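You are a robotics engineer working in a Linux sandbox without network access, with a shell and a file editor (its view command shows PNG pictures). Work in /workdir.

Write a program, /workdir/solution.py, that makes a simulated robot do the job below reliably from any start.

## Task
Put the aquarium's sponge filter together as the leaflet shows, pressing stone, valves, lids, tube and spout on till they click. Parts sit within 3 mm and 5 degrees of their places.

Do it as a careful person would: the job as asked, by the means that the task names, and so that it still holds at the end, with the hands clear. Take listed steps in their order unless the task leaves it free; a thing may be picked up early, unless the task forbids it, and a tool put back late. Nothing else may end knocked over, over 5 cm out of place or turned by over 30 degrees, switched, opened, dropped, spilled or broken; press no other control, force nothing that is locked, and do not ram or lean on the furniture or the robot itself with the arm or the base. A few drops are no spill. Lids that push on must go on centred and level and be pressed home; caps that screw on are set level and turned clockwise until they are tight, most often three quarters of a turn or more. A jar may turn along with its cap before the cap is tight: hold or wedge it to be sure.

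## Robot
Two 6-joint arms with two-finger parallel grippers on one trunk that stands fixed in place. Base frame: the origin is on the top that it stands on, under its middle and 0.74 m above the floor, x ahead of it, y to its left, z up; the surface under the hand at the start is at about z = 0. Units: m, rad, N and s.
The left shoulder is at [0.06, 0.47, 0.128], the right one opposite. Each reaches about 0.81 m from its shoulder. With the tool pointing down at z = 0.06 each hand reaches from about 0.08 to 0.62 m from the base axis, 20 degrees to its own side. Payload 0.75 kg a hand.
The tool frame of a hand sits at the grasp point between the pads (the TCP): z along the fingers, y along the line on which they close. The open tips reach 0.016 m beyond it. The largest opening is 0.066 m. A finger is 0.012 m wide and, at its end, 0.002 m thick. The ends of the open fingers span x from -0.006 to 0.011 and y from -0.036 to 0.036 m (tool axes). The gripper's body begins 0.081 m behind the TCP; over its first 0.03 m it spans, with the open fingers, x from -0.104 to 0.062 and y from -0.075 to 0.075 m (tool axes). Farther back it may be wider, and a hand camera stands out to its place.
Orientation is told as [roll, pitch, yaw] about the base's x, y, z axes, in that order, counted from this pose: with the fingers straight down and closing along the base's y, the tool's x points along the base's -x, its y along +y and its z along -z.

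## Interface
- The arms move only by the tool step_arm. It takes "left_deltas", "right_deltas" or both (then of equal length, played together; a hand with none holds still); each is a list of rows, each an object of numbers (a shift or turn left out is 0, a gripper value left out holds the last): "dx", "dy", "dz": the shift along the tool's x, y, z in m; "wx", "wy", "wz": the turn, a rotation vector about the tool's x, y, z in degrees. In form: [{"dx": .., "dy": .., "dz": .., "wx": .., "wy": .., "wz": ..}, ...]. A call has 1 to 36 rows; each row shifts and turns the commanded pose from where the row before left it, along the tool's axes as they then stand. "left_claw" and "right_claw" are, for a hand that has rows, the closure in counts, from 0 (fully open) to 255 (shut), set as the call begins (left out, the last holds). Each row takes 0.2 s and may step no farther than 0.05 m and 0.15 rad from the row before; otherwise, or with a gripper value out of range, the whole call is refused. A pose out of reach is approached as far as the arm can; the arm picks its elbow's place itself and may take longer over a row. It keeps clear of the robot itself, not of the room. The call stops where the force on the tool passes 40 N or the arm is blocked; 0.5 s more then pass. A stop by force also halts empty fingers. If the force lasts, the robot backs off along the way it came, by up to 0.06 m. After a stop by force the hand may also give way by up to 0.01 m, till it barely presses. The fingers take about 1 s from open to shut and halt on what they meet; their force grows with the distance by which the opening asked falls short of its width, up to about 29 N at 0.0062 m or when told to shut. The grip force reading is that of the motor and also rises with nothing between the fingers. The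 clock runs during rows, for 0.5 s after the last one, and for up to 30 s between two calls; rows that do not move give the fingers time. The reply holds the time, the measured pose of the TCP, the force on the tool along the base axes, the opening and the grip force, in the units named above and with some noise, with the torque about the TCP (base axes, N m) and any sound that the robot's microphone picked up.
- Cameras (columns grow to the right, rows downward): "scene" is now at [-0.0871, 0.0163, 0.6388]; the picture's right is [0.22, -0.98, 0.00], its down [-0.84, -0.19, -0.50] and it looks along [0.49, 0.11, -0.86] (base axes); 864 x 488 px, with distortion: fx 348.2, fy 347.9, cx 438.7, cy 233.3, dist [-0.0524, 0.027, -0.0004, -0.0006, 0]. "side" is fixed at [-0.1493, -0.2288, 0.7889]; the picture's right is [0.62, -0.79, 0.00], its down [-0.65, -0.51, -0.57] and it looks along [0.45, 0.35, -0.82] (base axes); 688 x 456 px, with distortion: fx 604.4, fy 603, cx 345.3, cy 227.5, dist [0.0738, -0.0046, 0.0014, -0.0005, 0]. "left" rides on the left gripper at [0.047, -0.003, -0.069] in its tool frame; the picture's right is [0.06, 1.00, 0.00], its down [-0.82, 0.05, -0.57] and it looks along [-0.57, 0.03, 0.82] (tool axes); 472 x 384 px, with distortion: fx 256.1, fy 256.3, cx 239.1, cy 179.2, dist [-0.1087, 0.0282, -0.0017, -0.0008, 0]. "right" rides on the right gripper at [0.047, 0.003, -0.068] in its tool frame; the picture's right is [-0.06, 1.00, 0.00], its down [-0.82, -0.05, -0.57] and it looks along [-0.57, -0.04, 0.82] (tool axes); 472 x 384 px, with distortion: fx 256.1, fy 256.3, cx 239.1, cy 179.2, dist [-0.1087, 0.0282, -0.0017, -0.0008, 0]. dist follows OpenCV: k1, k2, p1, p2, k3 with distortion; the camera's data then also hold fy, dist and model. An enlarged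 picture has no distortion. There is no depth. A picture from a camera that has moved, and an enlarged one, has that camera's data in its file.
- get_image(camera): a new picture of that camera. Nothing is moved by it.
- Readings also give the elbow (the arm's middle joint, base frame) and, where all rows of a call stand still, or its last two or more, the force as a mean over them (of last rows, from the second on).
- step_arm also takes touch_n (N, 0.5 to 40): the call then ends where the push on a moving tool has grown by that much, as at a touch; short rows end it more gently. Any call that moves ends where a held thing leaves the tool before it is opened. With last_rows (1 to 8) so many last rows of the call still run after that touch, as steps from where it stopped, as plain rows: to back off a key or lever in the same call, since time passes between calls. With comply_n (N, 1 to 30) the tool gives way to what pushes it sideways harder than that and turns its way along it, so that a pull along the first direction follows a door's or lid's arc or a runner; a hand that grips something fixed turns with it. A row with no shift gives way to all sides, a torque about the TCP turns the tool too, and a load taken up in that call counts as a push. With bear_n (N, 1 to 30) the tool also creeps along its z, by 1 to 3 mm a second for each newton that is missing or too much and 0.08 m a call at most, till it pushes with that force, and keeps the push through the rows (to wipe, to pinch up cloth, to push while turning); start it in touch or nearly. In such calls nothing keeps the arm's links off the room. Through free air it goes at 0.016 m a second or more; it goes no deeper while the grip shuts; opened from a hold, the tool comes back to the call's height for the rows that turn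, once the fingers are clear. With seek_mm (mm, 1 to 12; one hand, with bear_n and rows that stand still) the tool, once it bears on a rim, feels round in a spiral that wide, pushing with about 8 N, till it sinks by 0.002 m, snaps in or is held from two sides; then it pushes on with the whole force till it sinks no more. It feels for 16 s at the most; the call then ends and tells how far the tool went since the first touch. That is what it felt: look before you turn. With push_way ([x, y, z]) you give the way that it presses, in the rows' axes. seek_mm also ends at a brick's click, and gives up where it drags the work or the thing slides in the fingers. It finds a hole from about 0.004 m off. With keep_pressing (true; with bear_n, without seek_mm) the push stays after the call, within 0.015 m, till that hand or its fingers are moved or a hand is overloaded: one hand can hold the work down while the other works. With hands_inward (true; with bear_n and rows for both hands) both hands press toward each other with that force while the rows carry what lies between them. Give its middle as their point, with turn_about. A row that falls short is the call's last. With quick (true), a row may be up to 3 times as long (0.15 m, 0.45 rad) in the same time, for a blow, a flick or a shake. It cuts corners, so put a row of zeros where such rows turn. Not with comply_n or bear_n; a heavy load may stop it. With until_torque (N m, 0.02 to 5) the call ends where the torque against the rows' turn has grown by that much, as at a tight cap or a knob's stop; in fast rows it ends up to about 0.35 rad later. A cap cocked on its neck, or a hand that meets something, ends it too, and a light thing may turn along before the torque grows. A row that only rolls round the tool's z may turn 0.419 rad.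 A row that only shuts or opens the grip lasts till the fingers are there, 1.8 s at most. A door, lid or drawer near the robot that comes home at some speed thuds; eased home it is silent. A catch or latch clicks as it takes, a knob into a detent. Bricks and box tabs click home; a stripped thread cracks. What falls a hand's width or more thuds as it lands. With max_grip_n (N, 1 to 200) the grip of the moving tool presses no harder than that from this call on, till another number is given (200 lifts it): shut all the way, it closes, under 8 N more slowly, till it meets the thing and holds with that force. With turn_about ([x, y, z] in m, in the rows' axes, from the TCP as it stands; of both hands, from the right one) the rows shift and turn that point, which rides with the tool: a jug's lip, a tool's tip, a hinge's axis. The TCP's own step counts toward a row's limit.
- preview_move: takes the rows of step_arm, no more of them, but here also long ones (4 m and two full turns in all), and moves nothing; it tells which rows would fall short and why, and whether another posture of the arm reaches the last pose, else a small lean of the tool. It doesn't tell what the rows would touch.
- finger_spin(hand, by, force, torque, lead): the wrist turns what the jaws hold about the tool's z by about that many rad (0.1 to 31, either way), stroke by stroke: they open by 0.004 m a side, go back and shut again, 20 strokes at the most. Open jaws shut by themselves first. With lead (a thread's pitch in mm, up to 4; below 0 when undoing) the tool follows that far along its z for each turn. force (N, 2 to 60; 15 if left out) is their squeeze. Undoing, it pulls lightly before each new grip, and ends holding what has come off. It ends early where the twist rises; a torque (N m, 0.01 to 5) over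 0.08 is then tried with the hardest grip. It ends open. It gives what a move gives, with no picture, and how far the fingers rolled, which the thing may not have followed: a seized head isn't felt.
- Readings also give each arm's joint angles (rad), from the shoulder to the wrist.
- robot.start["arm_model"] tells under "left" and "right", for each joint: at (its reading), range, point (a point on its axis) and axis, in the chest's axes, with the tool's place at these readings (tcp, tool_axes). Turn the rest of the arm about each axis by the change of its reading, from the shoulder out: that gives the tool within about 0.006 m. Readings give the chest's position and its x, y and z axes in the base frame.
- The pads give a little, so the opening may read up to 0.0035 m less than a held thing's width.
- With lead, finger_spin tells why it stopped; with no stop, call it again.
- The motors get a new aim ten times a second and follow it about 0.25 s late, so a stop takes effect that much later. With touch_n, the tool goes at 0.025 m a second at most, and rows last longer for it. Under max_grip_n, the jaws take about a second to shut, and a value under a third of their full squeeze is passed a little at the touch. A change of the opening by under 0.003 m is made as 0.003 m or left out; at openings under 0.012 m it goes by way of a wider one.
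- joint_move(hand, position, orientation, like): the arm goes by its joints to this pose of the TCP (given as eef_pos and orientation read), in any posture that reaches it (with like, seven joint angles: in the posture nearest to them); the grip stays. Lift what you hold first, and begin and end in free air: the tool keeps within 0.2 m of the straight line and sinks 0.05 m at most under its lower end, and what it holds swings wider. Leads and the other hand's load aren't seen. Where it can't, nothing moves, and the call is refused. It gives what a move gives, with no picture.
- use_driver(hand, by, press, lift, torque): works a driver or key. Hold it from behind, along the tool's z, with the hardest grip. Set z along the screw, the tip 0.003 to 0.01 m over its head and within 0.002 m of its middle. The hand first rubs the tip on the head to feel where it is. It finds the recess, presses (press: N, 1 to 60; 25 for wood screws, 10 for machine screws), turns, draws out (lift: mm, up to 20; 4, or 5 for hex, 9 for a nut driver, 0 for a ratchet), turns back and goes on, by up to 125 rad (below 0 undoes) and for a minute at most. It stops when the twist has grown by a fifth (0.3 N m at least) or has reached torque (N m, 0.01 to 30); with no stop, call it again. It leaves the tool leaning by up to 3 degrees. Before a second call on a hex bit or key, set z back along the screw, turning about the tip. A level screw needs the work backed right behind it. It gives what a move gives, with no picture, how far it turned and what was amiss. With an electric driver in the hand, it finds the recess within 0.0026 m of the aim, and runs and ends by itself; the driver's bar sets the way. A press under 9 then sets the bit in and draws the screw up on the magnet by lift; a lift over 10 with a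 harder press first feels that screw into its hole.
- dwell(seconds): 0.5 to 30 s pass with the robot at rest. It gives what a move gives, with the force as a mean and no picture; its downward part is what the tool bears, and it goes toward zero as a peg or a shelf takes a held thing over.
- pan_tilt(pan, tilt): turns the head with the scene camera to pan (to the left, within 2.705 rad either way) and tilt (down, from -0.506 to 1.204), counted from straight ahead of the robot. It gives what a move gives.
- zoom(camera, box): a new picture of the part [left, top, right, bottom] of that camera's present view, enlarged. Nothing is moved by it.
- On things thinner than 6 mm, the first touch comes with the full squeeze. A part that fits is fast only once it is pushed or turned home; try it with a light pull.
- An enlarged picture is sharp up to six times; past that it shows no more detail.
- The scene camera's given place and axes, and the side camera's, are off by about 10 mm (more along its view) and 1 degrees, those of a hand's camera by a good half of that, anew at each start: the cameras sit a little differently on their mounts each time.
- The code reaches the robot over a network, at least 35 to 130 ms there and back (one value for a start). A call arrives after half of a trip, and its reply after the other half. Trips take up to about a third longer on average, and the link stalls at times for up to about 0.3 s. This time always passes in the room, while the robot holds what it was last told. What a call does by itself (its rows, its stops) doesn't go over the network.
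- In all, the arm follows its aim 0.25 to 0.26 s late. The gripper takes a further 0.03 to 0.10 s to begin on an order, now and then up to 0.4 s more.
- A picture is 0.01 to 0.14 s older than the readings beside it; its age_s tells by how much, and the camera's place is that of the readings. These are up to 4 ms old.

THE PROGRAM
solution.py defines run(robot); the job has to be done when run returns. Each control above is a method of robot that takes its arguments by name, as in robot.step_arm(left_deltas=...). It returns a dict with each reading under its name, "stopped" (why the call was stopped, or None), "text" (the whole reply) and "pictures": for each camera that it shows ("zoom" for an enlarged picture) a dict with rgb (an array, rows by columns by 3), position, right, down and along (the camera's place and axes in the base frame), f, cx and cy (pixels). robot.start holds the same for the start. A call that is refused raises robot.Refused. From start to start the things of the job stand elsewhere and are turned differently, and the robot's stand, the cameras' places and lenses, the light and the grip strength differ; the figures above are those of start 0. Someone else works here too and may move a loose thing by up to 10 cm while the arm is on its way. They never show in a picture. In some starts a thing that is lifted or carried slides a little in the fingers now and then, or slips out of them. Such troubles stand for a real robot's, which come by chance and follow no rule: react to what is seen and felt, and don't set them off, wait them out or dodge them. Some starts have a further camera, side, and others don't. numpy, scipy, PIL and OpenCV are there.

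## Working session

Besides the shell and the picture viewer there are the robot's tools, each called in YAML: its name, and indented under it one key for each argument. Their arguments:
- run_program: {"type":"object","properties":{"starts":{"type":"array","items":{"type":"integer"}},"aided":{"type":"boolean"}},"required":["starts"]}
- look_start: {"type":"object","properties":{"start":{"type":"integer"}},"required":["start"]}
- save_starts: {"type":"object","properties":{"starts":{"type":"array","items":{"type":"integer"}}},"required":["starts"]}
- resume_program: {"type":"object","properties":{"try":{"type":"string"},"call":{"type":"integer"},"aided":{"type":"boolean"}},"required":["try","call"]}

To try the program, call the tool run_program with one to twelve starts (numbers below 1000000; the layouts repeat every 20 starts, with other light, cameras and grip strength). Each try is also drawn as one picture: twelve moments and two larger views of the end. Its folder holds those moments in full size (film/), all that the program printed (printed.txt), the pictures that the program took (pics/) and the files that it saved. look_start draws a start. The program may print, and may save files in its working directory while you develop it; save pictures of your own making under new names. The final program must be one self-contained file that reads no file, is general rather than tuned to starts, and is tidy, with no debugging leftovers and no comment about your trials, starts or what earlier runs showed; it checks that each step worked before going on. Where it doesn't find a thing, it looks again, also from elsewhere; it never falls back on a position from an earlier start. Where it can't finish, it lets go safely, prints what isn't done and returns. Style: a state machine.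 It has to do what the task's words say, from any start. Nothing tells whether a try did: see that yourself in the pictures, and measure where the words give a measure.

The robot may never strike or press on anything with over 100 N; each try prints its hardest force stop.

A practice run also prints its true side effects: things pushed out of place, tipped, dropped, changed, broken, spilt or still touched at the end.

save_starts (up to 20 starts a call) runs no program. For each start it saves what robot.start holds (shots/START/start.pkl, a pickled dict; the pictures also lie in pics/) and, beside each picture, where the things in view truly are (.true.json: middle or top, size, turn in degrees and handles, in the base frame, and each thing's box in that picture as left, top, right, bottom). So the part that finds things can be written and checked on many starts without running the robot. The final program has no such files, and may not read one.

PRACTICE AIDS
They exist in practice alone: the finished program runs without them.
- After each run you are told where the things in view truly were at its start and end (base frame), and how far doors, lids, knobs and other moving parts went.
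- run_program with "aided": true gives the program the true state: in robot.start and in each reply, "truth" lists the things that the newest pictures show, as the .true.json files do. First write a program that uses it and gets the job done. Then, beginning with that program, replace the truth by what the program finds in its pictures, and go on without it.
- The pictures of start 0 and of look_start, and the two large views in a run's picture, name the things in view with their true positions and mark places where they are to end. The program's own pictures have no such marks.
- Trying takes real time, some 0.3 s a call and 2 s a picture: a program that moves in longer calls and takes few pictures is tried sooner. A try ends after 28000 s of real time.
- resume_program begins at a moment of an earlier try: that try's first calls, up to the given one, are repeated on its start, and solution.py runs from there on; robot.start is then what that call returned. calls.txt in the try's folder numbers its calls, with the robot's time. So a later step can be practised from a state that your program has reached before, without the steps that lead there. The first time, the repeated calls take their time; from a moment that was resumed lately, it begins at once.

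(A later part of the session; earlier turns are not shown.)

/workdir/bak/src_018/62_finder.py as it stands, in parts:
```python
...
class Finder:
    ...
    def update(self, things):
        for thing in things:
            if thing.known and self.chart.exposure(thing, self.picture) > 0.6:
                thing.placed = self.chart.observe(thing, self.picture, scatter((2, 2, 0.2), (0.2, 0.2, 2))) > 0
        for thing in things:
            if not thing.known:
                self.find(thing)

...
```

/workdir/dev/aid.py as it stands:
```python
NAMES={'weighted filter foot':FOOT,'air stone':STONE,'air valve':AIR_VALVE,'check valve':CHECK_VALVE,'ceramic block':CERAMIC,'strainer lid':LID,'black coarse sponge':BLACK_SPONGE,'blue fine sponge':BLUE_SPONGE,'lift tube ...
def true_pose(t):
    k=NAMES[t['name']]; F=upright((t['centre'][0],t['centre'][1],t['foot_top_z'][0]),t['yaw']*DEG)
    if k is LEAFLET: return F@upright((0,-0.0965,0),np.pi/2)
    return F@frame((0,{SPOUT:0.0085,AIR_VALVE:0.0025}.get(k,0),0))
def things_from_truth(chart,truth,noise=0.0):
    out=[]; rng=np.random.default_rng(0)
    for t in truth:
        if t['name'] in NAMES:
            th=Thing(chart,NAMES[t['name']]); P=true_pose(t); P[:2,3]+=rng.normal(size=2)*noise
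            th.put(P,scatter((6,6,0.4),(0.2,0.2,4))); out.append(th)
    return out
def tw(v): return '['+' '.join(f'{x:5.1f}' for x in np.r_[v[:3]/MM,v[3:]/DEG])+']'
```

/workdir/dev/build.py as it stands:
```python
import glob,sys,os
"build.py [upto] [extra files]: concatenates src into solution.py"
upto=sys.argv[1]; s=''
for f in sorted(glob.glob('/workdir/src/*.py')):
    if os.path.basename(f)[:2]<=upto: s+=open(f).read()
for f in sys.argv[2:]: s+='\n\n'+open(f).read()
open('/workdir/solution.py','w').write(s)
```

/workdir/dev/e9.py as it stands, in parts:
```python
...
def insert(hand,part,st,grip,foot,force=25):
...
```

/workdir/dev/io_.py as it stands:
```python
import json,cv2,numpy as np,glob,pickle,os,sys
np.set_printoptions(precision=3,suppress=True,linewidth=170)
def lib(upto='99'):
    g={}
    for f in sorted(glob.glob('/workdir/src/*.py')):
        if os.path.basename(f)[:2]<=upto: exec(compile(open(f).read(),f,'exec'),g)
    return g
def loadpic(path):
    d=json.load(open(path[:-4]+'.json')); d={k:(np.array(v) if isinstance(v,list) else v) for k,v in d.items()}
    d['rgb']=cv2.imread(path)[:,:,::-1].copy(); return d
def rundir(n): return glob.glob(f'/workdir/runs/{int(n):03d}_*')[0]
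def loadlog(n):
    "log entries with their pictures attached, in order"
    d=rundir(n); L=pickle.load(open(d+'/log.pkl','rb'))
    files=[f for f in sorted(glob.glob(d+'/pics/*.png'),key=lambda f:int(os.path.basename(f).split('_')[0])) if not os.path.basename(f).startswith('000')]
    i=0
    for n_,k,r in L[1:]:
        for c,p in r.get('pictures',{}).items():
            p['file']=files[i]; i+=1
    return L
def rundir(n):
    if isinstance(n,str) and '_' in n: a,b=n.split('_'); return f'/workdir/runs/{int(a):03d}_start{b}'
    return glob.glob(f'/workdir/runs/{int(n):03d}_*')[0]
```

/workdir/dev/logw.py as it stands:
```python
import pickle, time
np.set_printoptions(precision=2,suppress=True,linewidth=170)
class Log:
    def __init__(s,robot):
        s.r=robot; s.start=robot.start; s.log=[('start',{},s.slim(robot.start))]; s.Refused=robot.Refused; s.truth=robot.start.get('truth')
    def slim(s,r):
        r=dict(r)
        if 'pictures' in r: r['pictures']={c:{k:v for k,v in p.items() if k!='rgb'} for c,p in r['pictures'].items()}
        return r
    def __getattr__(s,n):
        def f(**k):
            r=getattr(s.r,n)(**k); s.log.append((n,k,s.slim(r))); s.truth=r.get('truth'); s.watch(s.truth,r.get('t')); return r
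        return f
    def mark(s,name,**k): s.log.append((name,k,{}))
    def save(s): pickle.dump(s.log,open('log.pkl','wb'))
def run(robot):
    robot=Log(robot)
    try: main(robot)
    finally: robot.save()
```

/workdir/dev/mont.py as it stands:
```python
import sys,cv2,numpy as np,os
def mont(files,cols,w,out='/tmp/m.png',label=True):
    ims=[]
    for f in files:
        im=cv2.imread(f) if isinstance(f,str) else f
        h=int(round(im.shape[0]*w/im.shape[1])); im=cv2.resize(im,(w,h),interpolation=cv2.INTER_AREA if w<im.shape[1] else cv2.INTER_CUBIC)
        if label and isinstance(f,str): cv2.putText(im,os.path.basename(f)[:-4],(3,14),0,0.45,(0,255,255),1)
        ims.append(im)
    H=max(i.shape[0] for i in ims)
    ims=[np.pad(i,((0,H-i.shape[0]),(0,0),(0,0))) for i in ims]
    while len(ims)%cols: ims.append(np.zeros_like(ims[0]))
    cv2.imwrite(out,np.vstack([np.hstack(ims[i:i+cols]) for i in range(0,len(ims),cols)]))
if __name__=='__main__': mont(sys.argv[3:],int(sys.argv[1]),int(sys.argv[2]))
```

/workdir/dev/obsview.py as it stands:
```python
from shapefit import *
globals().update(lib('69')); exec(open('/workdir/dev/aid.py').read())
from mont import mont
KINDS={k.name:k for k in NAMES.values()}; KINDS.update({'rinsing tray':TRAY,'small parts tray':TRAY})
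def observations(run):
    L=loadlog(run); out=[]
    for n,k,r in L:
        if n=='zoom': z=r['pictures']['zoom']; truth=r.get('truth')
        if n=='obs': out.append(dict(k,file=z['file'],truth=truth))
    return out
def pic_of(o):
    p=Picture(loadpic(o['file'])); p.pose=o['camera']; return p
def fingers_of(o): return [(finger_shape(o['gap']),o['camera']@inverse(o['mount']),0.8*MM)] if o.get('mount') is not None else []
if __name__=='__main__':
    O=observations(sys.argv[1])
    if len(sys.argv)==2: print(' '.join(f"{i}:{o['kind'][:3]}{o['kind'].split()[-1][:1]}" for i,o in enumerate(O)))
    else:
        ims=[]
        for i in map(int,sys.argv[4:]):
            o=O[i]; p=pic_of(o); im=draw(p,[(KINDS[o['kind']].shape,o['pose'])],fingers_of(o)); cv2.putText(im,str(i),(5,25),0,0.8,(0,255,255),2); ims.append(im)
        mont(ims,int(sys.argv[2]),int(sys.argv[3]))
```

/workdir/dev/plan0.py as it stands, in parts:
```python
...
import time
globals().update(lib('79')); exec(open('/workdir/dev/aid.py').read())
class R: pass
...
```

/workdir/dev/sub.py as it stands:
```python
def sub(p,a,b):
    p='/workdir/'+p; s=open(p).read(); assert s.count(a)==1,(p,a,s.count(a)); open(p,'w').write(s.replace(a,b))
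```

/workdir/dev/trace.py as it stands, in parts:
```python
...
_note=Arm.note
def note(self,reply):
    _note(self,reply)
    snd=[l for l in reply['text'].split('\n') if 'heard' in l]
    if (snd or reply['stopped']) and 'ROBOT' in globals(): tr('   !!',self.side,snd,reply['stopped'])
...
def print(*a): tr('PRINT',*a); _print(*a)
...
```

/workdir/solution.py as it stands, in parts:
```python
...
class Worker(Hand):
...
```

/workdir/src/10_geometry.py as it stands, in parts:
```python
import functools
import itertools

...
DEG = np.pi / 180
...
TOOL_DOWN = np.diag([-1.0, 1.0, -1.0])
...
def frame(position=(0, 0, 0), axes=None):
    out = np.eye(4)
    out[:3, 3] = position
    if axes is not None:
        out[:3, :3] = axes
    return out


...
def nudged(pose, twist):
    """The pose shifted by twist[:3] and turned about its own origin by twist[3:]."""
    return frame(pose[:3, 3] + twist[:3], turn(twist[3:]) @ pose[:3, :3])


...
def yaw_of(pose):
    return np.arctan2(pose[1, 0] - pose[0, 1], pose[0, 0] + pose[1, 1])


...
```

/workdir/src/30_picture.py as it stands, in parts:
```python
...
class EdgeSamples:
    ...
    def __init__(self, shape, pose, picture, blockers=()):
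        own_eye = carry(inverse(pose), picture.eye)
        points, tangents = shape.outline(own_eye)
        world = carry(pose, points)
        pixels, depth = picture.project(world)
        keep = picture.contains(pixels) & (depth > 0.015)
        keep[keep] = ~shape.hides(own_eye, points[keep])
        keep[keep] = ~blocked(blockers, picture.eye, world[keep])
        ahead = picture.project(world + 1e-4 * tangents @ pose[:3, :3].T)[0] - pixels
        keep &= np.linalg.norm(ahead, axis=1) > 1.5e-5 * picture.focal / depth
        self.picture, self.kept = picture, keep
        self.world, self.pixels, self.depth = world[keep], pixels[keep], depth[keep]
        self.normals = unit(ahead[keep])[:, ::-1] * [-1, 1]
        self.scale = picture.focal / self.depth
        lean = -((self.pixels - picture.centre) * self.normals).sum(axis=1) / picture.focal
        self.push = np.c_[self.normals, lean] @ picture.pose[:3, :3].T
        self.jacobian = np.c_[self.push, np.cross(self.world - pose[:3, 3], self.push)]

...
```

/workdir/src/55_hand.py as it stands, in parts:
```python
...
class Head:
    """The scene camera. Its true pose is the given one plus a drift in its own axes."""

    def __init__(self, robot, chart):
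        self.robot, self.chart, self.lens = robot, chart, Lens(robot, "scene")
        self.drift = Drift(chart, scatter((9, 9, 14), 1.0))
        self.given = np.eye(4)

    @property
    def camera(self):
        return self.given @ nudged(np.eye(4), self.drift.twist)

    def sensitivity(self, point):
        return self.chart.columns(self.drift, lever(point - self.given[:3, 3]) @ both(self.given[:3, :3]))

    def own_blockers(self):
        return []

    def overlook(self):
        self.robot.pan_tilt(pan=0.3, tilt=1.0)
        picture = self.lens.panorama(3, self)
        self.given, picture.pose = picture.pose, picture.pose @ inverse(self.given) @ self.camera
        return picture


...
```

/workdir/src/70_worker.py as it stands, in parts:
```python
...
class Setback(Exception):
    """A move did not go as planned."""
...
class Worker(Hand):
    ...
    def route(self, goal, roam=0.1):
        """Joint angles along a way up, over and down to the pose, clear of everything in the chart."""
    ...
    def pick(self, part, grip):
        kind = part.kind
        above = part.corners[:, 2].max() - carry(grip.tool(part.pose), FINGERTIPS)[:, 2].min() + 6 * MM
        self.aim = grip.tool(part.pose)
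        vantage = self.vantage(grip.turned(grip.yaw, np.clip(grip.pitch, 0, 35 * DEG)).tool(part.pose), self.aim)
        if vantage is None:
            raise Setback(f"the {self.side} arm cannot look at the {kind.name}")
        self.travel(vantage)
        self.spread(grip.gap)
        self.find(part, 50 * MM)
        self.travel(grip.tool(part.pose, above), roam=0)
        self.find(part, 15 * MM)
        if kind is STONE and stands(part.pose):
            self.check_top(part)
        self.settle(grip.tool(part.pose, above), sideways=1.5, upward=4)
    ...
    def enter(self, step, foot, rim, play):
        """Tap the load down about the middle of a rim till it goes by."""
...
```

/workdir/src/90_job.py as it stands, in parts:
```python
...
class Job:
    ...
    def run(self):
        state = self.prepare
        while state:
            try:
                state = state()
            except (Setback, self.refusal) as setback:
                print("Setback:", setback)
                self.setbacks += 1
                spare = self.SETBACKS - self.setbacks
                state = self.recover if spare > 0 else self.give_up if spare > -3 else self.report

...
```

```bash
cd /workdir; python3 - <<'E'
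import sys
sys.path.insert(0,'/workdir/dev')
from sub import sub
sub('src/70_worker.py','''        if vantage is None:
            raise Setback(f"the {self.side} arm cannot look''','''        if vantage is None or not self.route(vantage):
            raise Setback(f"the {self.side} arm cannot look''')
E
cat > dev/ov.sh <<'E'
#!/bin/bash
# ov.sh RUN: overview of a run's traces
for d in /workdir/runs/$1_start*; do echo "--- $(basename $d) snaps $(grep -c '!!.*snap' $d/trace.txt) enters $(grep -c ' enter(' $d/trace.txt) $(grep '^==' $d/trace.txt | tail -1)"; grep -E "^== (search|give|push|examine)|PRINT|Traceback|!!" $d/trace.txt | grep -v "heard: snap'\] None" | cut -c1-150 | head -${2:-12}; done
E
chmod +x dev/ov.sh; python3 dev/build.py 99 dev/logw.py dev/aid.py dev/trace.py; python3 -c "import ast;ast.parse(open('solution.py').read())"; cp -r src bak/src_024
```

```text
(no output)
```

run_program:
  starts: [60,61,62,63,64,65,66,70]
  aided: true

```text
start 60: the program ran to its end; ended at 1136 s after 856 calls; force stops 0; side effects: none; picture: runs/024_start60/film.png
truly, at the start (base frame, m): weighted filter foot middle [0.22, 0.1, 0.019], turned -10.0 degrees; ceramic block middle [0.374, 0.174, 0.018], turned 22.0 degrees; black coarse sponge middle [0.362, 0.347, 0.037], turned -90.0 degrees; ceramic block middle [0.306, -0.028, 0.022], turned -86.0 degrees; blue fine sponge middle [0.366, -0.075, 0.037], turned -86.0 degrees; strainer lid middle [0.312, 0.413, 0.052], turned -90.0 degrees; strainer lid middle [0.32, -0.144, 0.052], turned -86.0 degrees; air stone middle [0.24, 0.417, 0.019], turned -90.0 degrees; lift tube middle [0.242, -0.05, 0.074], turned -86.0 degrees; outlet spout middle [0.239, -0.131, 0.028], turned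 -86.0 degrees; air valve middle [0.237, 0.355, 0.021], turned -90.0 degrees; check valve middle [0.24, 0.293, 0.023], turned -90.0 degrees; rinsing tray middle [0.305, -0.086, 0.011], turned -86.0 degrees; small parts tray middle [0.3, 0.355, 0.006], turned -90.0 degrees; filter leaflet middle [0.635, 0.16, 0.133], turned -93.0 degrees
truly, at the end (base frame, m): weighted filter foot middle [0.22, 0.1, 0.019], turned -10.0 degrees; ceramic block middle [0.167, 0.109, 0.03], turned 7.0 degrees; black coarse sponge middle [0.167, 0.109, 0.086], turned -151.0 degrees; ceramic block middle [0.273, 0.091, 0.03], turned -101.0 degrees; blue fine sponge middle [0.274, 0.09, 0.086], turned 13.0 degrees; strainer lid middle [0.167, 0.109, 0.078], turned -136.0 degrees; strainer lid middle [0.273, 0.091, 0.078], turned -11.0 degrees; air stone middle [0.22, 0.1, 0.041], turned -151.0 degrees; lift tube middle [0.22, 0.1, 0.096], turned 94.0 degrees; outlet spout middle [0.219, 0.091, 0.176], turned -10.0 degrees; air valve middle [0.214, 0.064, 0.041], turned -9.0 degrees; check valve middle [0.215, 0.067, 0.069], turned -120.0 degrees; green soccer jersey middle [0.153, 0.826, 0.032], its own corners (two of the hem, then the upper outer ends) [[0.161, 0.808, 0.021], [0.167, 0.829, 0.001], [0.093, 0.845, 0.001], [0.257, 0.85, 0.007]], the middle of its top edge [0.156, 0.888, 0.001], 19% lying open; small parts tray middle [0.299, 0.355, 0.006], turned -90.0 degrees

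start 61: the program ran to its end; ended at 1075 s after 790 calls; force stops 0; side effects: none; picture: runs/024_start61/film.png
truly, at the start (base frame, m): weighted filter foot middle [0.25, 0.181, 0.019], turned -133.0 degrees; ceramic block middle [0.399, 0.185, 0.018], turned -134.0 degrees; black coarse sponge middle [0.305, 0.384, 0.037], turned -117.0 degrees; ceramic block middle [0.305, 0.008, 0.022], turned -91.0 degrees; blue fine sponge middle [0.362, -0.043, 0.037], turned -91.0 degrees; strainer lid middle [0.312, 0.463, 0.052], turned -90.0 degrees; strainer lid middle [0.311, -0.108, 0.052], turned -91.0 degrees; air stone middle [0.24, 0.467, 0.019], turned -90.0 degrees; lift tube middle [0.24, -0.009, 0.074], turned -91.0 degrees; outlet spout middle [0.231, -0.089, 0.028], turned -91.0 degrees; air valve middle [0.237, 0.405, 0.021], turned -90.0 degrees; check valve middle [0.24, 0.343, 0.023], turned -90.0 degrees; rinsing tray middle [0.3, -0.05, 0.011], turned -91.0 degrees; small parts tray middle [0.3, 0.405, 0.006], turned -90.0 degrees; filter leaflet middle [0.634, 0.214, 0.133], turned -94.0 degrees
truly, at the end (base frame, m): weighted filter foot middle [0.249, 0.182, 0.019], turned -133.0 degrees; ceramic block middle [0.286, 0.221, 0.03], turned -89.0 degrees; black coarse sponge middle [0.286, 0.222, 0.086], turned -138.0 degrees; ceramic block middle [0.212, 0.143, 0.03], turned -136.0 degrees; blue fine sponge middle [0.212, 0.143, 0.086], turned -44.0 degrees; strainer lid middle [0.287, 0.221, 0.078], turned 165.0 degrees; strainer lid middle [0.212, 0.143, 0.078], turned -31.0 degrees; air stone middle [0.249, 0.182, 0.041], turned 75.0 degrees; lift tube middle [0.249, 0.182, 0.096], turned -121.0 degrees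; outlet spout middle [0.243, 0.188, 0.176], turned -133.0 degrees; air valve middle [0.223, 0.206, 0.041], turned -133.0 degrees; check valve middle [0.225, 0.205, 0.069], turned -162.0 degrees; green soccer jersey middle [0.152, 0.876, 0.032], its own corners (two of the hem, then the upper outer ends) [[0.161, 0.858, 0.021], [0.167, 0.879, 0.001], [0.092, 0.895, 0.001], [0.257, 0.9, 0.007]], the middle of its top edge [0.156, 0.938, 0.001], 19% lying open; small parts tray middle [0.299, 0.406, 0.006], turned -90.0 degrees

start 62: the program ran to its end; ended at 1134 s after 815 calls; force stops 0; side effects: none; picture: runs/024_start62/film.png
truly, at the start (base frame, m): weighted filter foot middle [0.187, 0.067, 0.019], turned -78.0 degrees; ceramic block middle [0.363, 0.067, 0.018], turned 136.0 degrees; black coarse sponge middle [0.312, 0.297, 0.037], turned -90.0 degrees; ceramic block middle [0.261, -0.09, 0.022], turned -90.0 degrees; blue fine sponge middle [0.318, -0.14, 0.037], turned -90.0 degrees; strainer lid middle [0.262, 0.363, 0.052], turned -90.0 degrees; strainer lid middle [0.268, -0.206, 0.052], turned -90.0 degrees; air stone middle [0.19, 0.367, 0.019], turned -90.0 degrees; lift tube middle [0.196, -0.108, 0.074], turned -90.0 degrees; outlet spout middle [0.187, -0.188, 0.028], turned -90.0 degrees; air valve middle [0.187, 0.305, 0.021], turned -90.0 degrees; check valve middle [0.19, 0.243, 0.023], turned -90.0 degrees; filter leaflet middle [0.553, 0.205, 0.133], turned -83.0 degrees; rinsing tray middle [0.256, -0.148, 0.011], turned -90.0 degrees; small parts tray middle [0.25, 0.305, 0.006], turned -90.0 degrees
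truly, at the end (base frame, m): weighted filter foot middle [0.187, 0.068, 0.019], turned -78.0 degrees; ceramic block middle [0.175, 0.121, 0.03], turned 105.0 degrees; black coarse sponge middle [0.176, 0.121, 0.086], turned -90.0 degrees; ceramic block middle [0.199, 0.014, 0.03], turned 14.0 degrees; blue fine sponge middle [0.199, 0.015, 0.086], turned -46.0 degrees; strainer lid middle [0.176, 0.12, 0.078], turned -136.0 degrees; strainer lid middle [0.198, 0.015, 0.078], turned -61.0 degrees; air stone middle [0.187, 0.068, 0.041], turned -31.0 degrees; lift tube middle [0.187, 0.068, 0.096], turned -59.0 degrees; outlet spout middle [0.179, 0.066, 0.176], turned -78.0 degrees; air valve middle [0.152, 0.06, 0.041], turned -78.0 degrees; check valve middle [0.155, 0.061, 0.069], turned -77.0 degrees; green soccer jersey middle [0.103, 0.776, 0.032], its own corners (two of the hem, then the upper outer ends) [[0.111, 0.758, 0.021], [0.117, 0.779, 0.001], [0.042, 0.795, 0.001], [0.207, 0.8, 0.007]], the middle of its top edge [0.106, 0.838, 0.001], 19% lying open
Setback: the black sponge is not where it was

start 63: the program ran to its end; ended at 1301 s after 982 calls; force stops 0; side effects: none; picture: runs/024_start63/film.png
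truly, at the start (base frame, m): weighted filter foot middle [0.264, 0.083, 0.019], turned -41.0 degrees; ceramic block middle [0.284, 0.243, 0.022], turned -94.0 degrees; black coarse sponge middle [0.344, 0.289, 0.037], turned -94.0 degrees; ceramic block middle [0.305, -0.087, 0.022], turned -90.0 degrees; blue fine sponge middle [0.362, -0.137, 0.037], turned -90.0 degrees; strainer lid middle [0.298, 0.358, 0.052], turned -94.0 degrees; strainer lid middle [0.312, -0.203, 0.052], turned -90.0 degrees; air stone middle [0.227, 0.367, 0.019], turned -94.0 degrees; lift tube middle [0.24, -0.105, 0.074], turned -90.0 degrees; outlet spout middle [0.231, -0.185, 0.028], turned -90.0 degrees; air valve middle [0.22, 0.305, 0.021], turned -94.0 degrees; check valve middle [0.219, 0.243, 0.023], turned -94.0 degrees; filter leaflet middle [0.585, 0.052, 0.133], turned -104.0 degrees; rinsing tray middle [0.3, -0.145, 0.011], turned -90.0 degrees; small parts tray middle [0.283, 0.301, 0.006], turned -94.0 degrees
truly, at the end (base frame, m): weighted filter foot middle [0.264, 0.083, 0.019], turned -41.0 degrees; ceramic block middle [0.223, 0.119, 0.03], turned -169.0 degrees; black coarse sponge middle [0.223, 0.119, 0.086], turned -121.0 degrees; ceramic block middle [0.304, 0.047, 0.03], turned -152.0 degrees; blue fine sponge middle [0.305, 0.048, 0.086], turned -15.0 degrees; strainer lid middle [0.223, 0.119, 0.078], turned -123.0 degrees; strainer lid middle [0.304, 0.048, 0.078], turned 150.0 degrees; air stone middle [0.264, 0.083, 0.041], turned 164.0 degrees; lift tube middle [0.264, 0.083, 0.096], turned -60.0 degrees; outlet spout middle [0.258, 0.077, 0.176], turned -41.0 degrees; air valve middle [0.24, 0.056, 0.041], turned -41.0 degrees; check valve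 middle [0.242, 0.059, 0.069], turned -91.0 degrees; green soccer jersey middle [0.153, 0.776, 0.032], its own corners (two of the hem, then the upper outer ends) [[0.161, 0.758, 0.021], [0.167, 0.779, 0.001], [0.092, 0.795, 0.001], [0.257, 0.8, 0.007]], the middle of its top edge [0.156, 0.838, 0.001], 19% lying open

start 64: the program ran to its end; ended at 1176 s after 837 calls; force stops 0; side effects: none; picture: runs/024_start64/film.png
truly, at the start (base frame, m): weighted filter foot middle [0.259, 0.134, 0.019], turned 100.0 degrees; ceramic block middle [0.413, 0.123, 0.018], turned 121.0 degrees; black coarse sponge middle [0.355, 0.339, 0.037], turned -90.0 degrees; ceramic block middle [0.309, -0.025, 0.022], turned -89.0 degrees; blue fine sponge middle [0.366, -0.074, 0.037], turned -89.0 degrees; strainer lid middle [0.305, 0.405, 0.052], turned -90.0 degrees; strainer lid middle [0.317, -0.141, 0.052], turned -89.0 degrees; air stone middle [0.233, 0.409, 0.019], turned -90.0 degrees; lift tube middle [0.244, -0.044, 0.074], turned -89.0 degrees; outlet spout middle [0.237, -0.124, 0.028], turned -89.0 degrees; air valve middle [0.23, 0.347, 0.021], turned -90.0 degrees; check valve middle [0.233, 0.285, 0.023], turned -90.0 degrees; rinsing tray middle [0.305, -0.083, 0.011], turned -89.0 degrees; filter leaflet middle [0.622, 0.139, 0.133], turned -90.0 degrees; small parts tray middle [0.293, 0.347, 0.006], turned -90.0 degrees
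truly, at the end (base frame, m): weighted filter foot middle [0.259, 0.134, 0.019], turned 100.0 degrees; ceramic block middle [0.268, 0.081, 0.03], turned 106.0 degrees; black coarse sponge middle [0.268, 0.081, 0.086], turned -120.0 degrees; ceramic block middle [0.249, 0.187, 0.03], turned -119.0 degrees; blue fine sponge middle [0.249, 0.188, 0.086], turned -30.0 degrees; strainer lid middle [0.268, 0.081, 0.078], turned -120.0 degrees; strainer lid middle [0.249, 0.187, 0.078], turned -151.0 degrees; air stone middle [0.259, 0.134, 0.041], turned -150.0 degrees; lift tube middle [0.259, 0.134, 0.096], turned -89.0 degrees; outlet spout middle [0.267, 0.136, 0.176], turned 100.0 degrees; air valve middle [0.294, 0.14, 0.041], turned 100.0 degrees; check valve middle [0.291, 0.14, 0.069], turned -90.0 degrees; green soccer jersey middle [0.153, 0.826, 0.032], its own corners (two of the hem, then the upper outer ends) [[0.161, 0.808, 0.021], [0.167, 0.829, 0.001], [0.093, 0.845, 0.001], [0.257, 0.85, 0.007]], the middle of its top edge [0.156, 0.888, 0.001], 19% lying open; small parts tray middle [0.293, 0.347, 0.006], turned -90.0 degrees
Setback: the strainer lid is not where it was

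start 65: the program ran to its end; ended at 1347 s after 950 calls; force stops 0; side effects: none; picture: runs/024_start65/film.png
truly, at the start (base frame, m): weighted filter foot middle [0.26, 0.132, 0.019], turned 52.0 degrees; ceramic block middle [0.4, 0.175, 0.018], turned 126.0 degrees; black coarse sponge middle [0.362, 0.347, 0.037], turned -90.0 degrees; ceramic block middle [0.305, -0.037, 0.022], turned -90.0 degrees; blue fine sponge middle [0.362, -0.087, 0.037], turned -90.0 degrees; strainer lid middle [0.312, 0.413, 0.052], turned -90.0 degrees; strainer lid middle [0.312, -0.153, 0.052], turned -90.0 degrees; air stone middle [0.24, 0.417, 0.019], turned -90.0 degrees; lift tube middle [0.24, -0.055, 0.074], turned -90.0 degrees; outlet spout middle [0.231, -0.135, 0.028], turned -90.0 degrees; air valve middle [0.237, 0.355, 0.021], turned -90.0 degrees; check valve middle [0.24, 0.293, 0.023], turned -90.0 degrees; rinsing tray middle [0.3, -0.095, 0.011], turned -90.0 degrees; filter leaflet middle [0.58, 0.053, 0.133], turned -96.0 degrees; small parts tray middle [0.3, 0.355, 0.006], turned -90.0 degrees
truly, at the end (base frame, m): weighted filter foot middle [0.26, 0.133, 0.019], turned 52.0 degrees; ceramic block middle [0.226, 0.091, 0.03], turned 66.0 degrees; black coarse sponge middle [0.226, 0.091, 0.086], turned -120.0 degrees; ceramic block middle [0.293, 0.176, 0.03], turned -135.0 degrees; blue fine sponge middle [0.294, 0.175, 0.086], turned -33.0 degrees; strainer lid middle [0.226, 0.09, 0.078], turned -135.0 degrees; strainer lid middle [0.294, 0.175, 0.078], turned -15.0 degrees; air stone middle [0.26, 0.133, 0.041], turned -14.0 degrees; lift tube middle [0.26, 0.133, 0.096], turned 31.0 degrees; outlet spout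 middle [0.267, 0.127, 0.176], turned 51.0 degrees; air valve middle [0.288, 0.11, 0.041], turned 52.0 degrees; check valve middle [0.286, 0.112, 0.069], turned -15.0 degrees; green soccer jersey middle [0.153, 0.826, 0.032], its own corners (two of the hem, then the upper outer ends) [[0.161, 0.808, 0.021], [0.167, 0.829, 0.001], [0.093, 0.845, 0.001], [0.257, 0.85, 0.007]], the middle of its top edge [0.156, 0.888, 0.001], 19% lying open; small parts tray middle [0.3, 0.355, 0.006], turned -90.0 degrees
Setback: the spout is not where it was

start 66: the program ran to its end; ended at 1165 s after 899 calls; force stops 0; side effects: none; picture: runs/024_start66/film.png
truly, at the start (base frame, m): weighted filter foot middle [0.202, 0.064, 0.019], turned 16.0 degrees; ceramic block middle [0.255, 0.197, 0.022], turned -90.0 degrees; black coarse sponge middle [0.312, 0.247, 0.037], turned -90.0 degrees; ceramic block middle [0.265, -0.109, 0.022], turned -93.0 degrees; blue fine sponge middle [0.319, -0.162, 0.037], turned -93.0 degrees; strainer lid middle [0.262, 0.313, 0.052], turned -90.0 degrees; strainer lid middle [0.265, -0.226, 0.052], turned -93.0 degrees; air stone middle [0.19, 0.317, 0.019], turned -90.0 degrees; lift tube middle [0.199, -0.124, 0.074], turned -93.0 degrees; outlet spout middle [0.186, -0.203, 0.028], turned -93.0 degrees; air valve middle [0.187, 0.255, 0.021], turned -90.0 degrees; check valve middle [0.19, 0.193, 0.023], turned -90.0 degrees; filter leaflet middle [0.59, -0.041, 0.133], turned -91.0 degrees; rinsing tray middle [0.256, -0.167, 0.011], turned -93.0 degrees; small parts tray middle [0.25, 0.255, 0.006], turned -90.0 degrees
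truly, at the end (base frame, m): weighted filter foot middle [0.202, 0.064, 0.019], turned 16.0 degrees; ceramic block middle [0.151, 0.05, 0.03], turned -37.0 degrees; black coarse sponge middle [0.15, 0.05, 0.086], turned -137.0 degrees; ceramic block middle [0.253, 0.08, 0.03], turned -48.0 degrees; blue fine sponge middle [0.254, 0.08, 0.086], turned 15.0 degrees; strainer lid middle [0.15, 0.049, 0.078], turned -136.0 degrees; strainer lid middle [0.254, 0.079, 0.078], turned -17.0 degrees; air stone middle [0.202, 0.064, 0.041], turned -119.0 degrees; lift tube middle [0.202, 0.064, 0.096], turned -168.0 degrees; outlet spout middle [0.204, 0.056, 0.176], turned 16.0 degrees; air valve middle [0.212, 0.03, 0.041], turned 15.0 degrees; check valve middle [0.211, 0.033, 0.069], turned -135.0 degrees; green soccer jersey middle [0.102, 0.726, 0.032], its own corners (two of the hem, then the upper outer ends) [[0.111, 0.708, 0.021], [0.117, 0.729, 0.001], [0.042, 0.745, 0.001], [0.207, 0.75, 0.007]], the middle of its top edge [0.106, 0.788, 0.001], 19% lying open

start 70: the program ran to its end; ended at 1228 s after 894 calls; force stops 0; side effects: none; picture: runs/024_start70/film.png
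truly, at the start (base frame, m): weighted filter foot middle [0.26, 0.061, 0.019], turned 88.0 degrees; ceramic block middle [0.378, 0.078, 0.018], turned 17.0 degrees; black coarse sponge middle [0.359, 0.277, 0.037], turned -96.0 degrees; ceramic block middle [0.305, -0.087, 0.022], turned -90.0 degrees; blue fine sponge middle [0.362, -0.137, 0.037], turned -90.0 degrees; strainer lid middle [0.316, 0.348, 0.052], turned -96.0 degrees; strainer lid middle [0.312, -0.203, 0.052], turned -90.0 degrees; air stone middle [0.245, 0.359, 0.019], turned -96.0 degrees; lift tube middle [0.24, -0.105, 0.074], turned -90.0 degrees; outlet spout middle [0.231, -0.185, 0.028], turned -90.0 degrees; air valve middle [0.236, 0.298, 0.021], turned -96.0 degrees; check valve middle [0.232, 0.236, 0.023], turned -96.0 degrees; rinsing tray middle [0.3, -0.145, 0.011], turned -90.0 degrees; filter leaflet middle [0.6, 0.081, 0.133], turned -83.0 degrees; small parts tray middle [0.298, 0.291, 0.006], turned -96.0 degrees
truly, at the end (base frame, m): weighted filter foot middle [0.26, 0.061, 0.019], turned 88.0 degrees; ceramic block middle [0.258, 0.008, 0.03], turned 2.0 degrees; black coarse sponge middle [0.258, 0.007, 0.086], turned -120.0 degrees; ceramic block middle [0.262, 0.115, 0.03], turned -151.0 degrees; blue fine sponge middle [0.262, 0.115, 0.086], turned -14.0 degrees; strainer lid middle [0.262, 0.115, 0.078], turned -125.0 degrees; strainer lid middle [0.258, 0.007, 0.078], turned -60.0 degrees; air stone middle [0.26, 0.061, 0.041], turned -152.0 degrees; lift tube middle [0.26, 0.061, 0.096], turned -60.0 degrees; outlet spout middle [0.268, 0.061, 0.176], turned 88.0 degrees; air valve middle [0.296, 0.06, 0.041], turned 88.0 degrees; check valve middle [0.293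, 0.06, 0.069], turned -42.0 degrees; green soccer jersey middle [0.153, 0.776, 0.032], its own corners (two of the hem, then the upper outer ends) [[0.161, 0.758, 0.021], [0.167, 0.779, 0.001], [0.092, 0.795, 0.001], [0.257, 0.8, 0.007]], the middle of its top edge [0.156, 0.838, 0.001], 19% lying open
```

```bash
cd /workdir; dev/ov.sh 024; cat > dev/verdict.py <<'E'
"verdict.py RUN: end state of aided runs from the logged truth"
from io_ import *
SEAT={'air stone':[(0,0,41)],'air valve':[(0,-35.5,41)],'check valve':[(0,-33,68.5)],'ceramic block':[(-54,0,30),(54,0,30)],'strainer lid':[(-54,0,77.5),(54,0,77.5)],'black coarse sponge':[(-54,0,85.5)],'blue fine sponge':[(54,0,85.5)],'lift tube':[(0,0,96)],'outlet spout':[(0,-8.5,176)]}
for d in sorted(glob.glob(f'/workdir/runs/{int(sys.argv[1]):03d}_*')):
    L=pickle.load(open(d+'/log.pkl','rb')); T=[r['truth'] for n,k,r in L if r.get('truth')]
    first={}; last={}
    for tr in T:
        names={t['name'] for t in tr}
        for n in names: first.setdefault(n,[t for t in tr if t['name']==n]); last[n]=[t for t in tr if t['name']==n]
    f=last['weighted filter foot'][0]; a=np.radians(f['yaw']); R=np.array([[np.cos(a),np.sin(a),0],[-np.sin(a),np.cos(a),0],[0,0,1]]); out=[]
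    for n,seats in SEAT.items():
        for t in last[n]:
            p=R@(np.array(t['centre'])-[*f['centre'][:2],0])*1e3; e=min(np.linalg.norm(p-s) for s in seats)
            out.append((e,t['tilt'],abs((t['yaw']-f['yaw']+180)%360-180) if n in('air valve','outlet spout') else 0,n))
    mv={n:(round(np.linalg.norm(np.subtract(last[n][0]['centre'],first[n][0]['centre']))*1e3),round(last[n][0]['yaw']-first[n][0]['yaw'])) for n in last if n not in SEAT}
    print(os.path.basename(d),len(out),'off %.1f %s'%max((o[0],o[3]) for o in out),'tilt',max(o[1] for o in out),'yaw %.0f'%max(o[2] for o in out),{k.split()[0][:5]:v for k,v in mv.items()})
E
cd dev; python3 verdict.py 24; python3 verdict.py 22
```

```text
--- 024_start60 snaps 7 enters 16 == report  t=1136 call=856 mem=517
--- 024_start61 snaps 7 enters 16 == report  t=1074 call=790 mem=486
--- 024_start62 snaps 7 enters 16 == report  t=1133 call=815 mem=516
PRINT Setback: the black sponge is not where it was
== examine black sponge t=620 call=452 mem=504
--- 024_start63 snaps 7 enters 16 == report  t=1301 call=982 mem=520
--- 024_start64 snaps 7 enters 16 == report  t=1175 call=837 mem=489
PRINT Setback: the strainer lid is not where it was
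== examine strainer lid t=538 call=388 mem=489
--- 024_start65 snaps 7 enters 16 == report  t=1346 call=950 mem=488
PRINT Setback: the spout is not where it was
== examine spout t=1087 call=808 mem=488
--- 024_start66 snaps 7 enters 16 == report  t=1164 call=899 mem=487
--- 024_start70 snaps 7 enters 16 == report  t=1226 call=894 mem=486Traceback (most recent call last):
  File "/workdir/dev/verdict.py", line 15, in <module>
    mv={n:(round(np.linalg.norm(np.subtract(last[n][0]['centre'],first[n][0]['centre']))*1e3),round(last[n][0]['yaw']-first[n][0]['yaw'])) for n in last if n not in SEAT}
                                                                                                    ~~~~~~~~~~^^^^^^^
KeyError: 'yaw'
Traceback (most recent call last):
  File "/workdir/dev/verdict.py", line 15, in <module>
    mv={n:(round(np.linalg.norm(np.subtract(last[n][0]['centre'],first[n][0]['centre']))*1e3),round(last[n][0]['yaw']-first[n][0]['yaw'])) for n in last if n not in SEAT}
                                                                                                    ~~~~~~~~~~^^^^^^^
KeyError: 'yaw'
```

```bash
cd /workdir/dev; sed -i "s/last\[n\]\[0\]\['yaw'\]-first\[n\]\[0\]\['yaw'\]/last[n][0].get('yaw',0)-first[n][0].get('yaw',0)/" verdict.py; python3 verdict.py 24; python3 verdict.py 22; cd ..; for s in 62 64 65; do grep -B7 -A0 "PRINT Setback" runs/024_start$s/trace.txt | cut -c1-170 | grep -E "plan|obs|PRINT"; grep -A40 "PRINT Setback" runs/024_start$s/trace.txt | grep "find " | cut -c1-150; done
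```

```text
024_start60 11 off 1.1 blue fine sponge tilt 0 yaw 1 {'small': (1, 0), 'weigh': (0, 0), 'filte': (0, 0), 'rinsi': (1, 0), 'green': (0, 0)}
024_start61 11 off 1.4 strainer lid tilt 0 yaw 0 {'small': (1, 0), 'weigh': (1, 0), 'filte': (0, 0), 'rinsi': (1, 0), 'green': (0, 0)}
024_start62 11 off 1.4 ceramic block tilt 0 yaw 0 {'small': (1, 0), 'weigh': (1, 0), 'filte': (0, 0), 'rinsi': (1, 0), 'green': (0, 0)}
024_start63 11 off 1.1 check valve tilt 0 yaw 0 {'small': (1, 0), 'weigh': (0, 0), 'filte': (0, 0), 'rinsi': (1, 0), 'green': (0, 0)}
024_start64 11 off 1.1 blue fine sponge tilt 0 yaw 0 {'small': (0, 0), 'weigh': (0, 0), 'filte': (0, 0), 'rinsi': (3, 0), 'green': (0, 0)}
024_start65 11 off 1.1 air valve tilt 0 yaw 1 {'small': (0, 0), 'weigh': (1, 0), 'filte': (0, 0), 'rinsi': (0, 0), 'green': (0, 0)}
024_start66 11 off 1.4 ceramic block tilt 0 yaw 1 {'small': (1, 0), 'weigh': (0, 0), 'filte': (0, 0), 'rinsi': (1, 0), 'green': (0, 0)}
024_start70 11 off 1.0 ceramic block tilt 0 yaw 0 {'small': (3, 0), 'weigh': (0, 0), 'filte': (0, 0), 'rinsi': (1, 0), 'green': (0, 0), 'play': (0, 0)}
022_start47 11 off 1.7 ceramic block tilt 0 yaw 0 {'weigh': (1, 0), 'rinsi': (1, 0), 'small': (2, -1), 'filte': (0, 0), 'green': (0, 0)}
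022_start49 11 off 1.3 ceramic block tilt 0 yaw 0 {'weigh': (1, 0), 'rinsi': (1, 0), 'small': (3, -1), 'filte': (0, 0), 'green': (0, 0)}
022_start56 11 off 1.3 ceramic block tilt 0 yaw 0 {'weigh': (0, 0), 'rinsi': (2, 1), 'small': (0, 0), 'filte': (0, 0), 'green': (0, 0)}
022_start57 11 off 1.4 blue fine sponge tilt 0 yaw 0 {'weigh': (1, 1), 'rinsi': (1, 0), 'small': (3, 0), 'filte': (0, 0), 'green': (0, 0)}
     obs168 black sponge   n=161 sup=0.85 tint=1.00 sur= 0.3 d=[ -0.7   0.0   0.7   0.0  -0.0   0.5] ok=True
     obs169 black sponge   n=176 sup=0.12 tint=0.02 sur= 0.1 d=[  0.3  -0.3  -0.2   0.0   0.1  -0.0] ok=False
     obs169 black sponge   n=176 sup=0.12 tint=0.02 sur= 0.0 d=[  0.3  -0.4  -0.2  -0.0   0.0  -0.2] ok=False
PRINT Setback: the black sponge is not where it was
   find black sponge True [249.81 356.77   4.05] -1 tilt 0 27s 0.92/0.99 0.91/0.99 0.92/0.99 T(249,356,b4,tilt0,yaw-91)
   find black sponge True [248.94 356.68   3.97] -1 tilt 0 3s 0.71/1.00 0.71/1.00 0.71/1.00 T(249,356,b4,tilt0,yaw-91)
     obs148 strainer lid   n=192 sup=0.80 tint=0.88 sur= 2.3 d=[-15.9  10.8   2.4   2.5   2.2  -1.2] ok=True
     obs149 strainer lid   n=209 sup=0.09 tint=0.02 sur= 0.9 d=[ -1.0   0.3   0.3   0.3  -0.2   3.9] ok=False
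     obs149 strainer lid   n=201 sup=0.11 tint=0.07 sur=13.4 d=[ -9.1  12.4   0.2   0.1   0.0   0.3] ok=False
PRINT Setback: the strainer lid is not where it was
   find strainer lid True [292.77 -89.77   4.01] -0 tilt 0 7s 0.87/0.91 0.86/0.91 0.55/0.87 T(289,-87,b4,tilt0,yaw-91)
   find strainer lid True [292.33 -89.95   4.1 ] -0 tilt 0 3s 0.77/0.90 0.77/0.90 0.77/0.90 T(289,-87,b4,tilt0,yaw-91)
     obs276 spout          n=214 sup=0.82 tint=0.66 sur= 0.9 d=[  0.0   0.1  -1.3  -0.1  -0.1  -0.4] ok=True
     obs277 spout          n=210 sup=0.07 tint=0.00 sur= 0.5 d=[  0.2   0.7   0.6   0.0   0.1   0.0] ok=False
     obs277 spout          n=211 sup=0.10 tint=0.00 sur= 7.0 d=[ 11.2  -0.9   0.2   0.0   0.1  -0.4] ok=False
PRINT Setback: the spout is not where it was
   find spout True [87.89 80.01 16.15] 174 tilt 97 24s 0.80/0.84 0.57/0.84 0.56/0.80 T(109,88,b-4,tilt99,yaw-3)
   find spout True [88.96 79.51 15.58] 176 tilt 97 12s 0.74/0.81 0.74/0.81 0.74/0.80 T(109,88,b-4,tilt99,yaw-3)
```

```bash
cd /workdir; n=$(grep -n "PRINT Setback" runs/024_start65/trace.txt | cut -d: -f1); sed -n "$((n-32)),$((n))p" runs/024_start65/trace.txt | cut -c1-170; cd dev; python3 - <<'E'
from obsview import *
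O=observations('24_65'); ims=[]
for i in (268,269,270,276,277):
    o=O[i]; t=[t for t in o['truth'] if t['name']=='outlet spout']; print(i,o['kind'],o['state'],[(t['centre'],t['tilt'],t['yaw']) for t in t])
for n,k,r in loadlog('24_65'):
    if r.get('truth') and 1040<r.get('t',0)<1090:
        t=[t for t in r['truth'] if t['name']=='outlet spout']
        if t: print(n,r['t'],t[0]['centre'],t[0]['tilt'],t[0]['yaw'])
E
```

```text
   settle -> True (1) tip [ 241.8  -137.93   57.59] F [-4.1 -8.   0.1] gap 52.7  
     obs267 spout          n= 96 sup=0.87 tint=0.60 sur= 0.3 d=[ -0.2   0.4   0.0  -0.0   0.1  -0.1] ok=True
   settle -> True (1) tip [ 242.15 -136.31   10.04] F [ 0.9 -0.6  2.1] gap 52.7  
     obs268 spout          n= 96 sup=0.86 tint=0.57 sur= 0.2 d=[ -0.3   0.0   0.1   0.0  -0.2   0.4] ok=True
   pick -> None (13) tip [ 240.95 -137.84   31.66] F [-0.5  0.4 -5.3] gap 29.4  
== relay spout t=1029 call=765 mem=488
   travel -> None (1) tip [142.49  -2.57  25.88] F [-0.6  0.4  3.3] gap 29.4  
     obs269 spout          n= 96 sup=0.82 tint=0.49 sur= 0.1 d=[ -0.0   0.0  -0.1   0.0   0.0  -0.0] ok=True
   settle -> True (1) tip [141.37  -0.61  15.91] F [ 1.1 -0.3  2.9] gap 29.4  
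   bear(0.5) -> True (1) tip [140.74  -2.45   8.32] F [-0.6  1.   4.1] gap 29.4  
   bear(0.5) -> True (1) tip [140.63  -2.75   6.43] F [1.1 0.8 9.2] gap 29.4  
   bear(0.5) -> True (1) tip [140.63  -2.65   6.43] F [ 0.4  0.1 10.6] gap 29.4  
   bear(0.5) -> True (1) tip [140.63  -2.52   6.42] F [ 0.   0.  11.8] gap 29.4  
   bear(0) -> True (1) tip [140.63  -2.96   6.43] F [-0.4 -5.6  0.8] gap 29.4  
   spread -> None (1) tip [140.32  -2.66   6.32] F [-0.2  4.5  1.7] gap 40.3  
     obs270 spout          n=116 sup=0.80 tint=0.48 sur= 0.5 d=[  0.4  -0.2   0.5  -0.4  -0.2   0.1] ok=True
== survey spout t=1045 call=776 mem=488
   travel -> None (2) tip [ 326.69 -525.26  261.75] F [-6.1  2.4 -5.8] gap 40.3  
     obs271 foot           n=241 sup=0.82 tint=0.91 sur= 1.2 d=[  0.4   0.3  -0.8  -0.0  -0.0   0.0] ok=True
     obs272 leaflet        n=186 sup=0.85 tint=0.88 sur= 1.4 d=[ -2.2   0.3   6.8  -0.6   0.2  -0.0] ok=True
     obs273 tray           n=340 sup=0.81 tint=1.00 sur= 0.0 d=[ -0.1   0.5   0.0  -0.1  -0.0  -0.1] ok=True
     obs274 tray           n=340 sup=0.84 tint=1.00 sur= 1.7 d=[ -0.6  -0.7   3.1  -0.3  -0.6  -0.1] ok=True
     obs275 spout          n=192 sup=0.87 tint=0.71 sur= 0.9 d=[ -1.0   0.3  -0.5  -0.1   0.0  -0.1] ok=True
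== choose spout t=1055 call=788 mem=488
   plan spout left take -90/0 (-0.0) leave -39/0 (-3.4) spot None 0s
== fetch spout t=1055 call=788 mem=488
   travel -> None (2) tip [143.32  -3.42 168.6 ] F [  2.9 -15.7   2.7] gap 33.8  
   spread -> None (1) tip [143.27  -3.42 168.7 ] F [  2.6 -12.2   2.1] gap 51.9  
     obs276 spout          n=214 sup=0.82 tint=0.66 sur= 0.9 d=[  0.0   0.1  -1.3  -0.1  -0.1  -0.4] ok=True
   travel -> None (1) tip [142.51  -1.96  57.04] F [-0.6 -0.2  3.7] gap 51.9  
     obs277 spout          n=210 sup=0.07 tint=0.00 sur= 0.5 d=[  0.2   0.7   0.6   0.0   0.1   0.0] ok=False
     obs277 spout          n=211 sup=0.10 tint=0.00 sur= 7.0 d=[ 11.2  -0.9   0.2   0.0   0.1  -0.4] ok=False
PRINT Setback: the spout is not where it was
268 spout fetch [([0.23, -0.135, 0.05], 0, -90.0)]
269 spout relay [([0.139, -0.009, 0.044], 0, 0.0)]
270 spout relay [([0.137, -0.01, 0.024], 0, 0.0)]
276 spout fetch [([0.137, -0.01, 0.024], 0, 0.0)]
277 spout fetch [([0.109, 0.088, 0.014], 99, -3.0)]
step_arm 1041.1 [0.137, -0.009, 0.024] 0 0.0
step_arm 1043.3 [0.137, -0.01, 0.024] 0 0.0
step_arm 1045.3 [0.137, -0.01, 0.024] 0 0.0
step_arm 1051.4 [0.137, -0.01, 0.024] 0 0.0
step_arm 1054.2 [0.137, -0.01, 0.024] 0 0.0
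pan_tilt 1055.3 [0.137, -0.01, 0.024] 0 0.0
step_arm 1066.5 [0.137, -0.01, 0.024] 0 0.0
step_arm 1068.9 [0.137, -0.01, 0.024] 0 0.0
step_arm 1070.3 [0.137, -0.01, 0.024] 0 0.0
step_arm 1073.2 [0.109, 0.088, 0.014] 99 -3.0
step_arm 1075.2 [0.109, 0.088, 0.014] 99 -3.0
step_arm 1078.0 [0.109, 0.088, 0.014] 99 -3.0
step_arm 1083.6 [0.109, 0.088, 0.014] 99 -3.0
step_arm 1086.0 [0.109, 0.088, 0.014] 99 -3.0
pan_tilt 1087.2 [0.109, 0.088, 0.014] 99 -3.0
```

```bash
cd /workdir; python3 dev/build.py 99; python3 -m pyflakes solution.py 2>&1 | head; awk 'length>120{print FILENAME": "FNR": "length}' solution.py; python3 - <<'E'
import ast,re,collections
s=open('/workdir/solution.py').read(); t=ast.parse(s)
loads=collections.Counter(); stores=set()
for n in ast.walk(t):
    if isinstance(n,ast.Attribute):
        (stores.add(n.attr) if isinstance(n.ctx,ast.Store) else loads.update([n.attr]))
    elif isinstance(n,ast.Name):
        (stores.add(n.id) if isinstance(n.ctx,ast.Store) else loads.update([n.id]))
    elif isinstance(n,(ast.FunctionDef,ast.ClassDef)): stores.add(n.name)
    elif isinstance(n,ast.alias): stores.add(n.asname or n.name)
print([x for x in stores if not loads[x]])
for f in ast.walk(t):
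    if isinstance(f,ast.FunctionDef):
        used={n.id for n in ast.walk(f) if isinstance(n,ast.Name) and isinstance(n.ctx,ast.Load)}
        un=[a.arg for a in f.args.args if a.arg not in used and a.arg!='self']+[n.id for n in ast.walk(f) if isinstance(n,ast.Name) and isinstance(n.ctx,ast.Store) and n.id not in used and n.id!='_']
        if un: print(f.name,un)
print(len(s.splitlines()),len(s))
E
grep -n "\.reply\|\.force\b\|\.yaw\b.*hand\|hand\.yaw\|self\.yaw" solution.py | head
```

```text
python3.13: No module named pyflakes
['__len__', '_', 'kept']
2496 119742
1148:        self.force = np.array(reply[side + "_ft_force"])
1151:        self.reply = reply
1698:        self.hand, self.kind, self.yaw, self.pitch, self.pinch = hand, kind, yaw, pitch, pinch or kind.pinch
1723:        toward = -pose[:2, 2] @ (np.cos(self.yaw), np.sin(self.yaw))
```

```bash
cd /workdir; python3 - <<'E'
import sys
sys.path.insert(0,'/workdir/dev')
from sub import sub
sub('src/10_geometry.py','import functools\n','''"""Puts the aquarium's sponge filter together, in the leaflet's order.

The head's camera charts the table by matching the parts' shapes to its picture. For each step a
hand takes the part (by way of a free spot where the other hand has to seat it, or where it has
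fallen over), lines it up with its seat under the hand's own camera, taps it past each rim and
presses it home. A step counts as done by its click, or by the height at which the part is seen.
`Job`, at the end of the file, is the state machine.
"""

import functools
''')
sub('src/30_picture.py','self.picture, self.kept = picture, keep','self.picture = picture')
sub('src/50_arm.py','''        self.force = np.array(reply[side + "_ft_force"])
''','')
sub('src/50_arm.py','''        self.reply = reply
''','')
sub('src/55_hand.py','''    @property
    def yaw(self):
        return yaw_of(self.pose @ frame(axes=TOOL_DOWN))

''','')
sub('src/90_job.py','except (Setback, self.refusal) as setback:','except (Setback, self.refusal, ValueError) as setback:')
sub('dev/trace.py','''    _note(self,reply)
''','''    _note(self,reply); self.reply=reply; self.force=np.array(reply[self.side+'_ft_force'])
''')
E
grep -n "kept" dev/*.py | head -3
cat > dev/shove.py <<'E'
# the chart's foot is shifted while a part is carried: to the program that is as if someone had moved the foot
SHOVED=set(); _pick3=Worker.pick; RNG=[]
def pick(self,part,grip):
    _pick3(self,part,grip)
    if not RNG: RNG.append(np.random.default_rng(int(abs(ROBOT.start['left_eef_pos'][0])*1e4)))
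    if JOB.plan.spot is None and part not in SHOVED:
        SHOVED.add(part); a=RNG[0].uniform(0,6.28); d=RNG[0].choice([0.01,0.02,0.04,0.07,0.1])
        JOB.foot.relative=nudged(JOB.foot.relative,np.r_[d*np.cos(a),d*np.sin(a),0,0,0,RNG[0].normal()*0.1]); tr('PRINT shoved',part.kind.name,d,round(a/DEG))
Worker.pick=pick
E
python3 dev/build.py 99 dev/logw.py dev/aid.py dev/trace.py dev/shove.py; python3 -c "import ast;ast.parse(open('solution.py').read())"
```

```text
dev/calib.py:48:                            if len(Q)==len(P): cols.append(j); vals.append(((((Q-P)[s.kept]/1e-4)@pose[:3,:3].T)*s.push).sum(1))
dev/calib3.py:48:                            if len(Q)==len(P): cols.append(j); vals.append(((((Q-P)[s.kept]/1e-4)@pose[:3,:3].T)*s.push).sum(1))
dev/shapefit.py:30:                    if len(Q)==len(P): J[:,j]=((((Q-P)[s.kept]/1e-4)@v['pose'][:3,:3].T)*s.push).sum(1)
```

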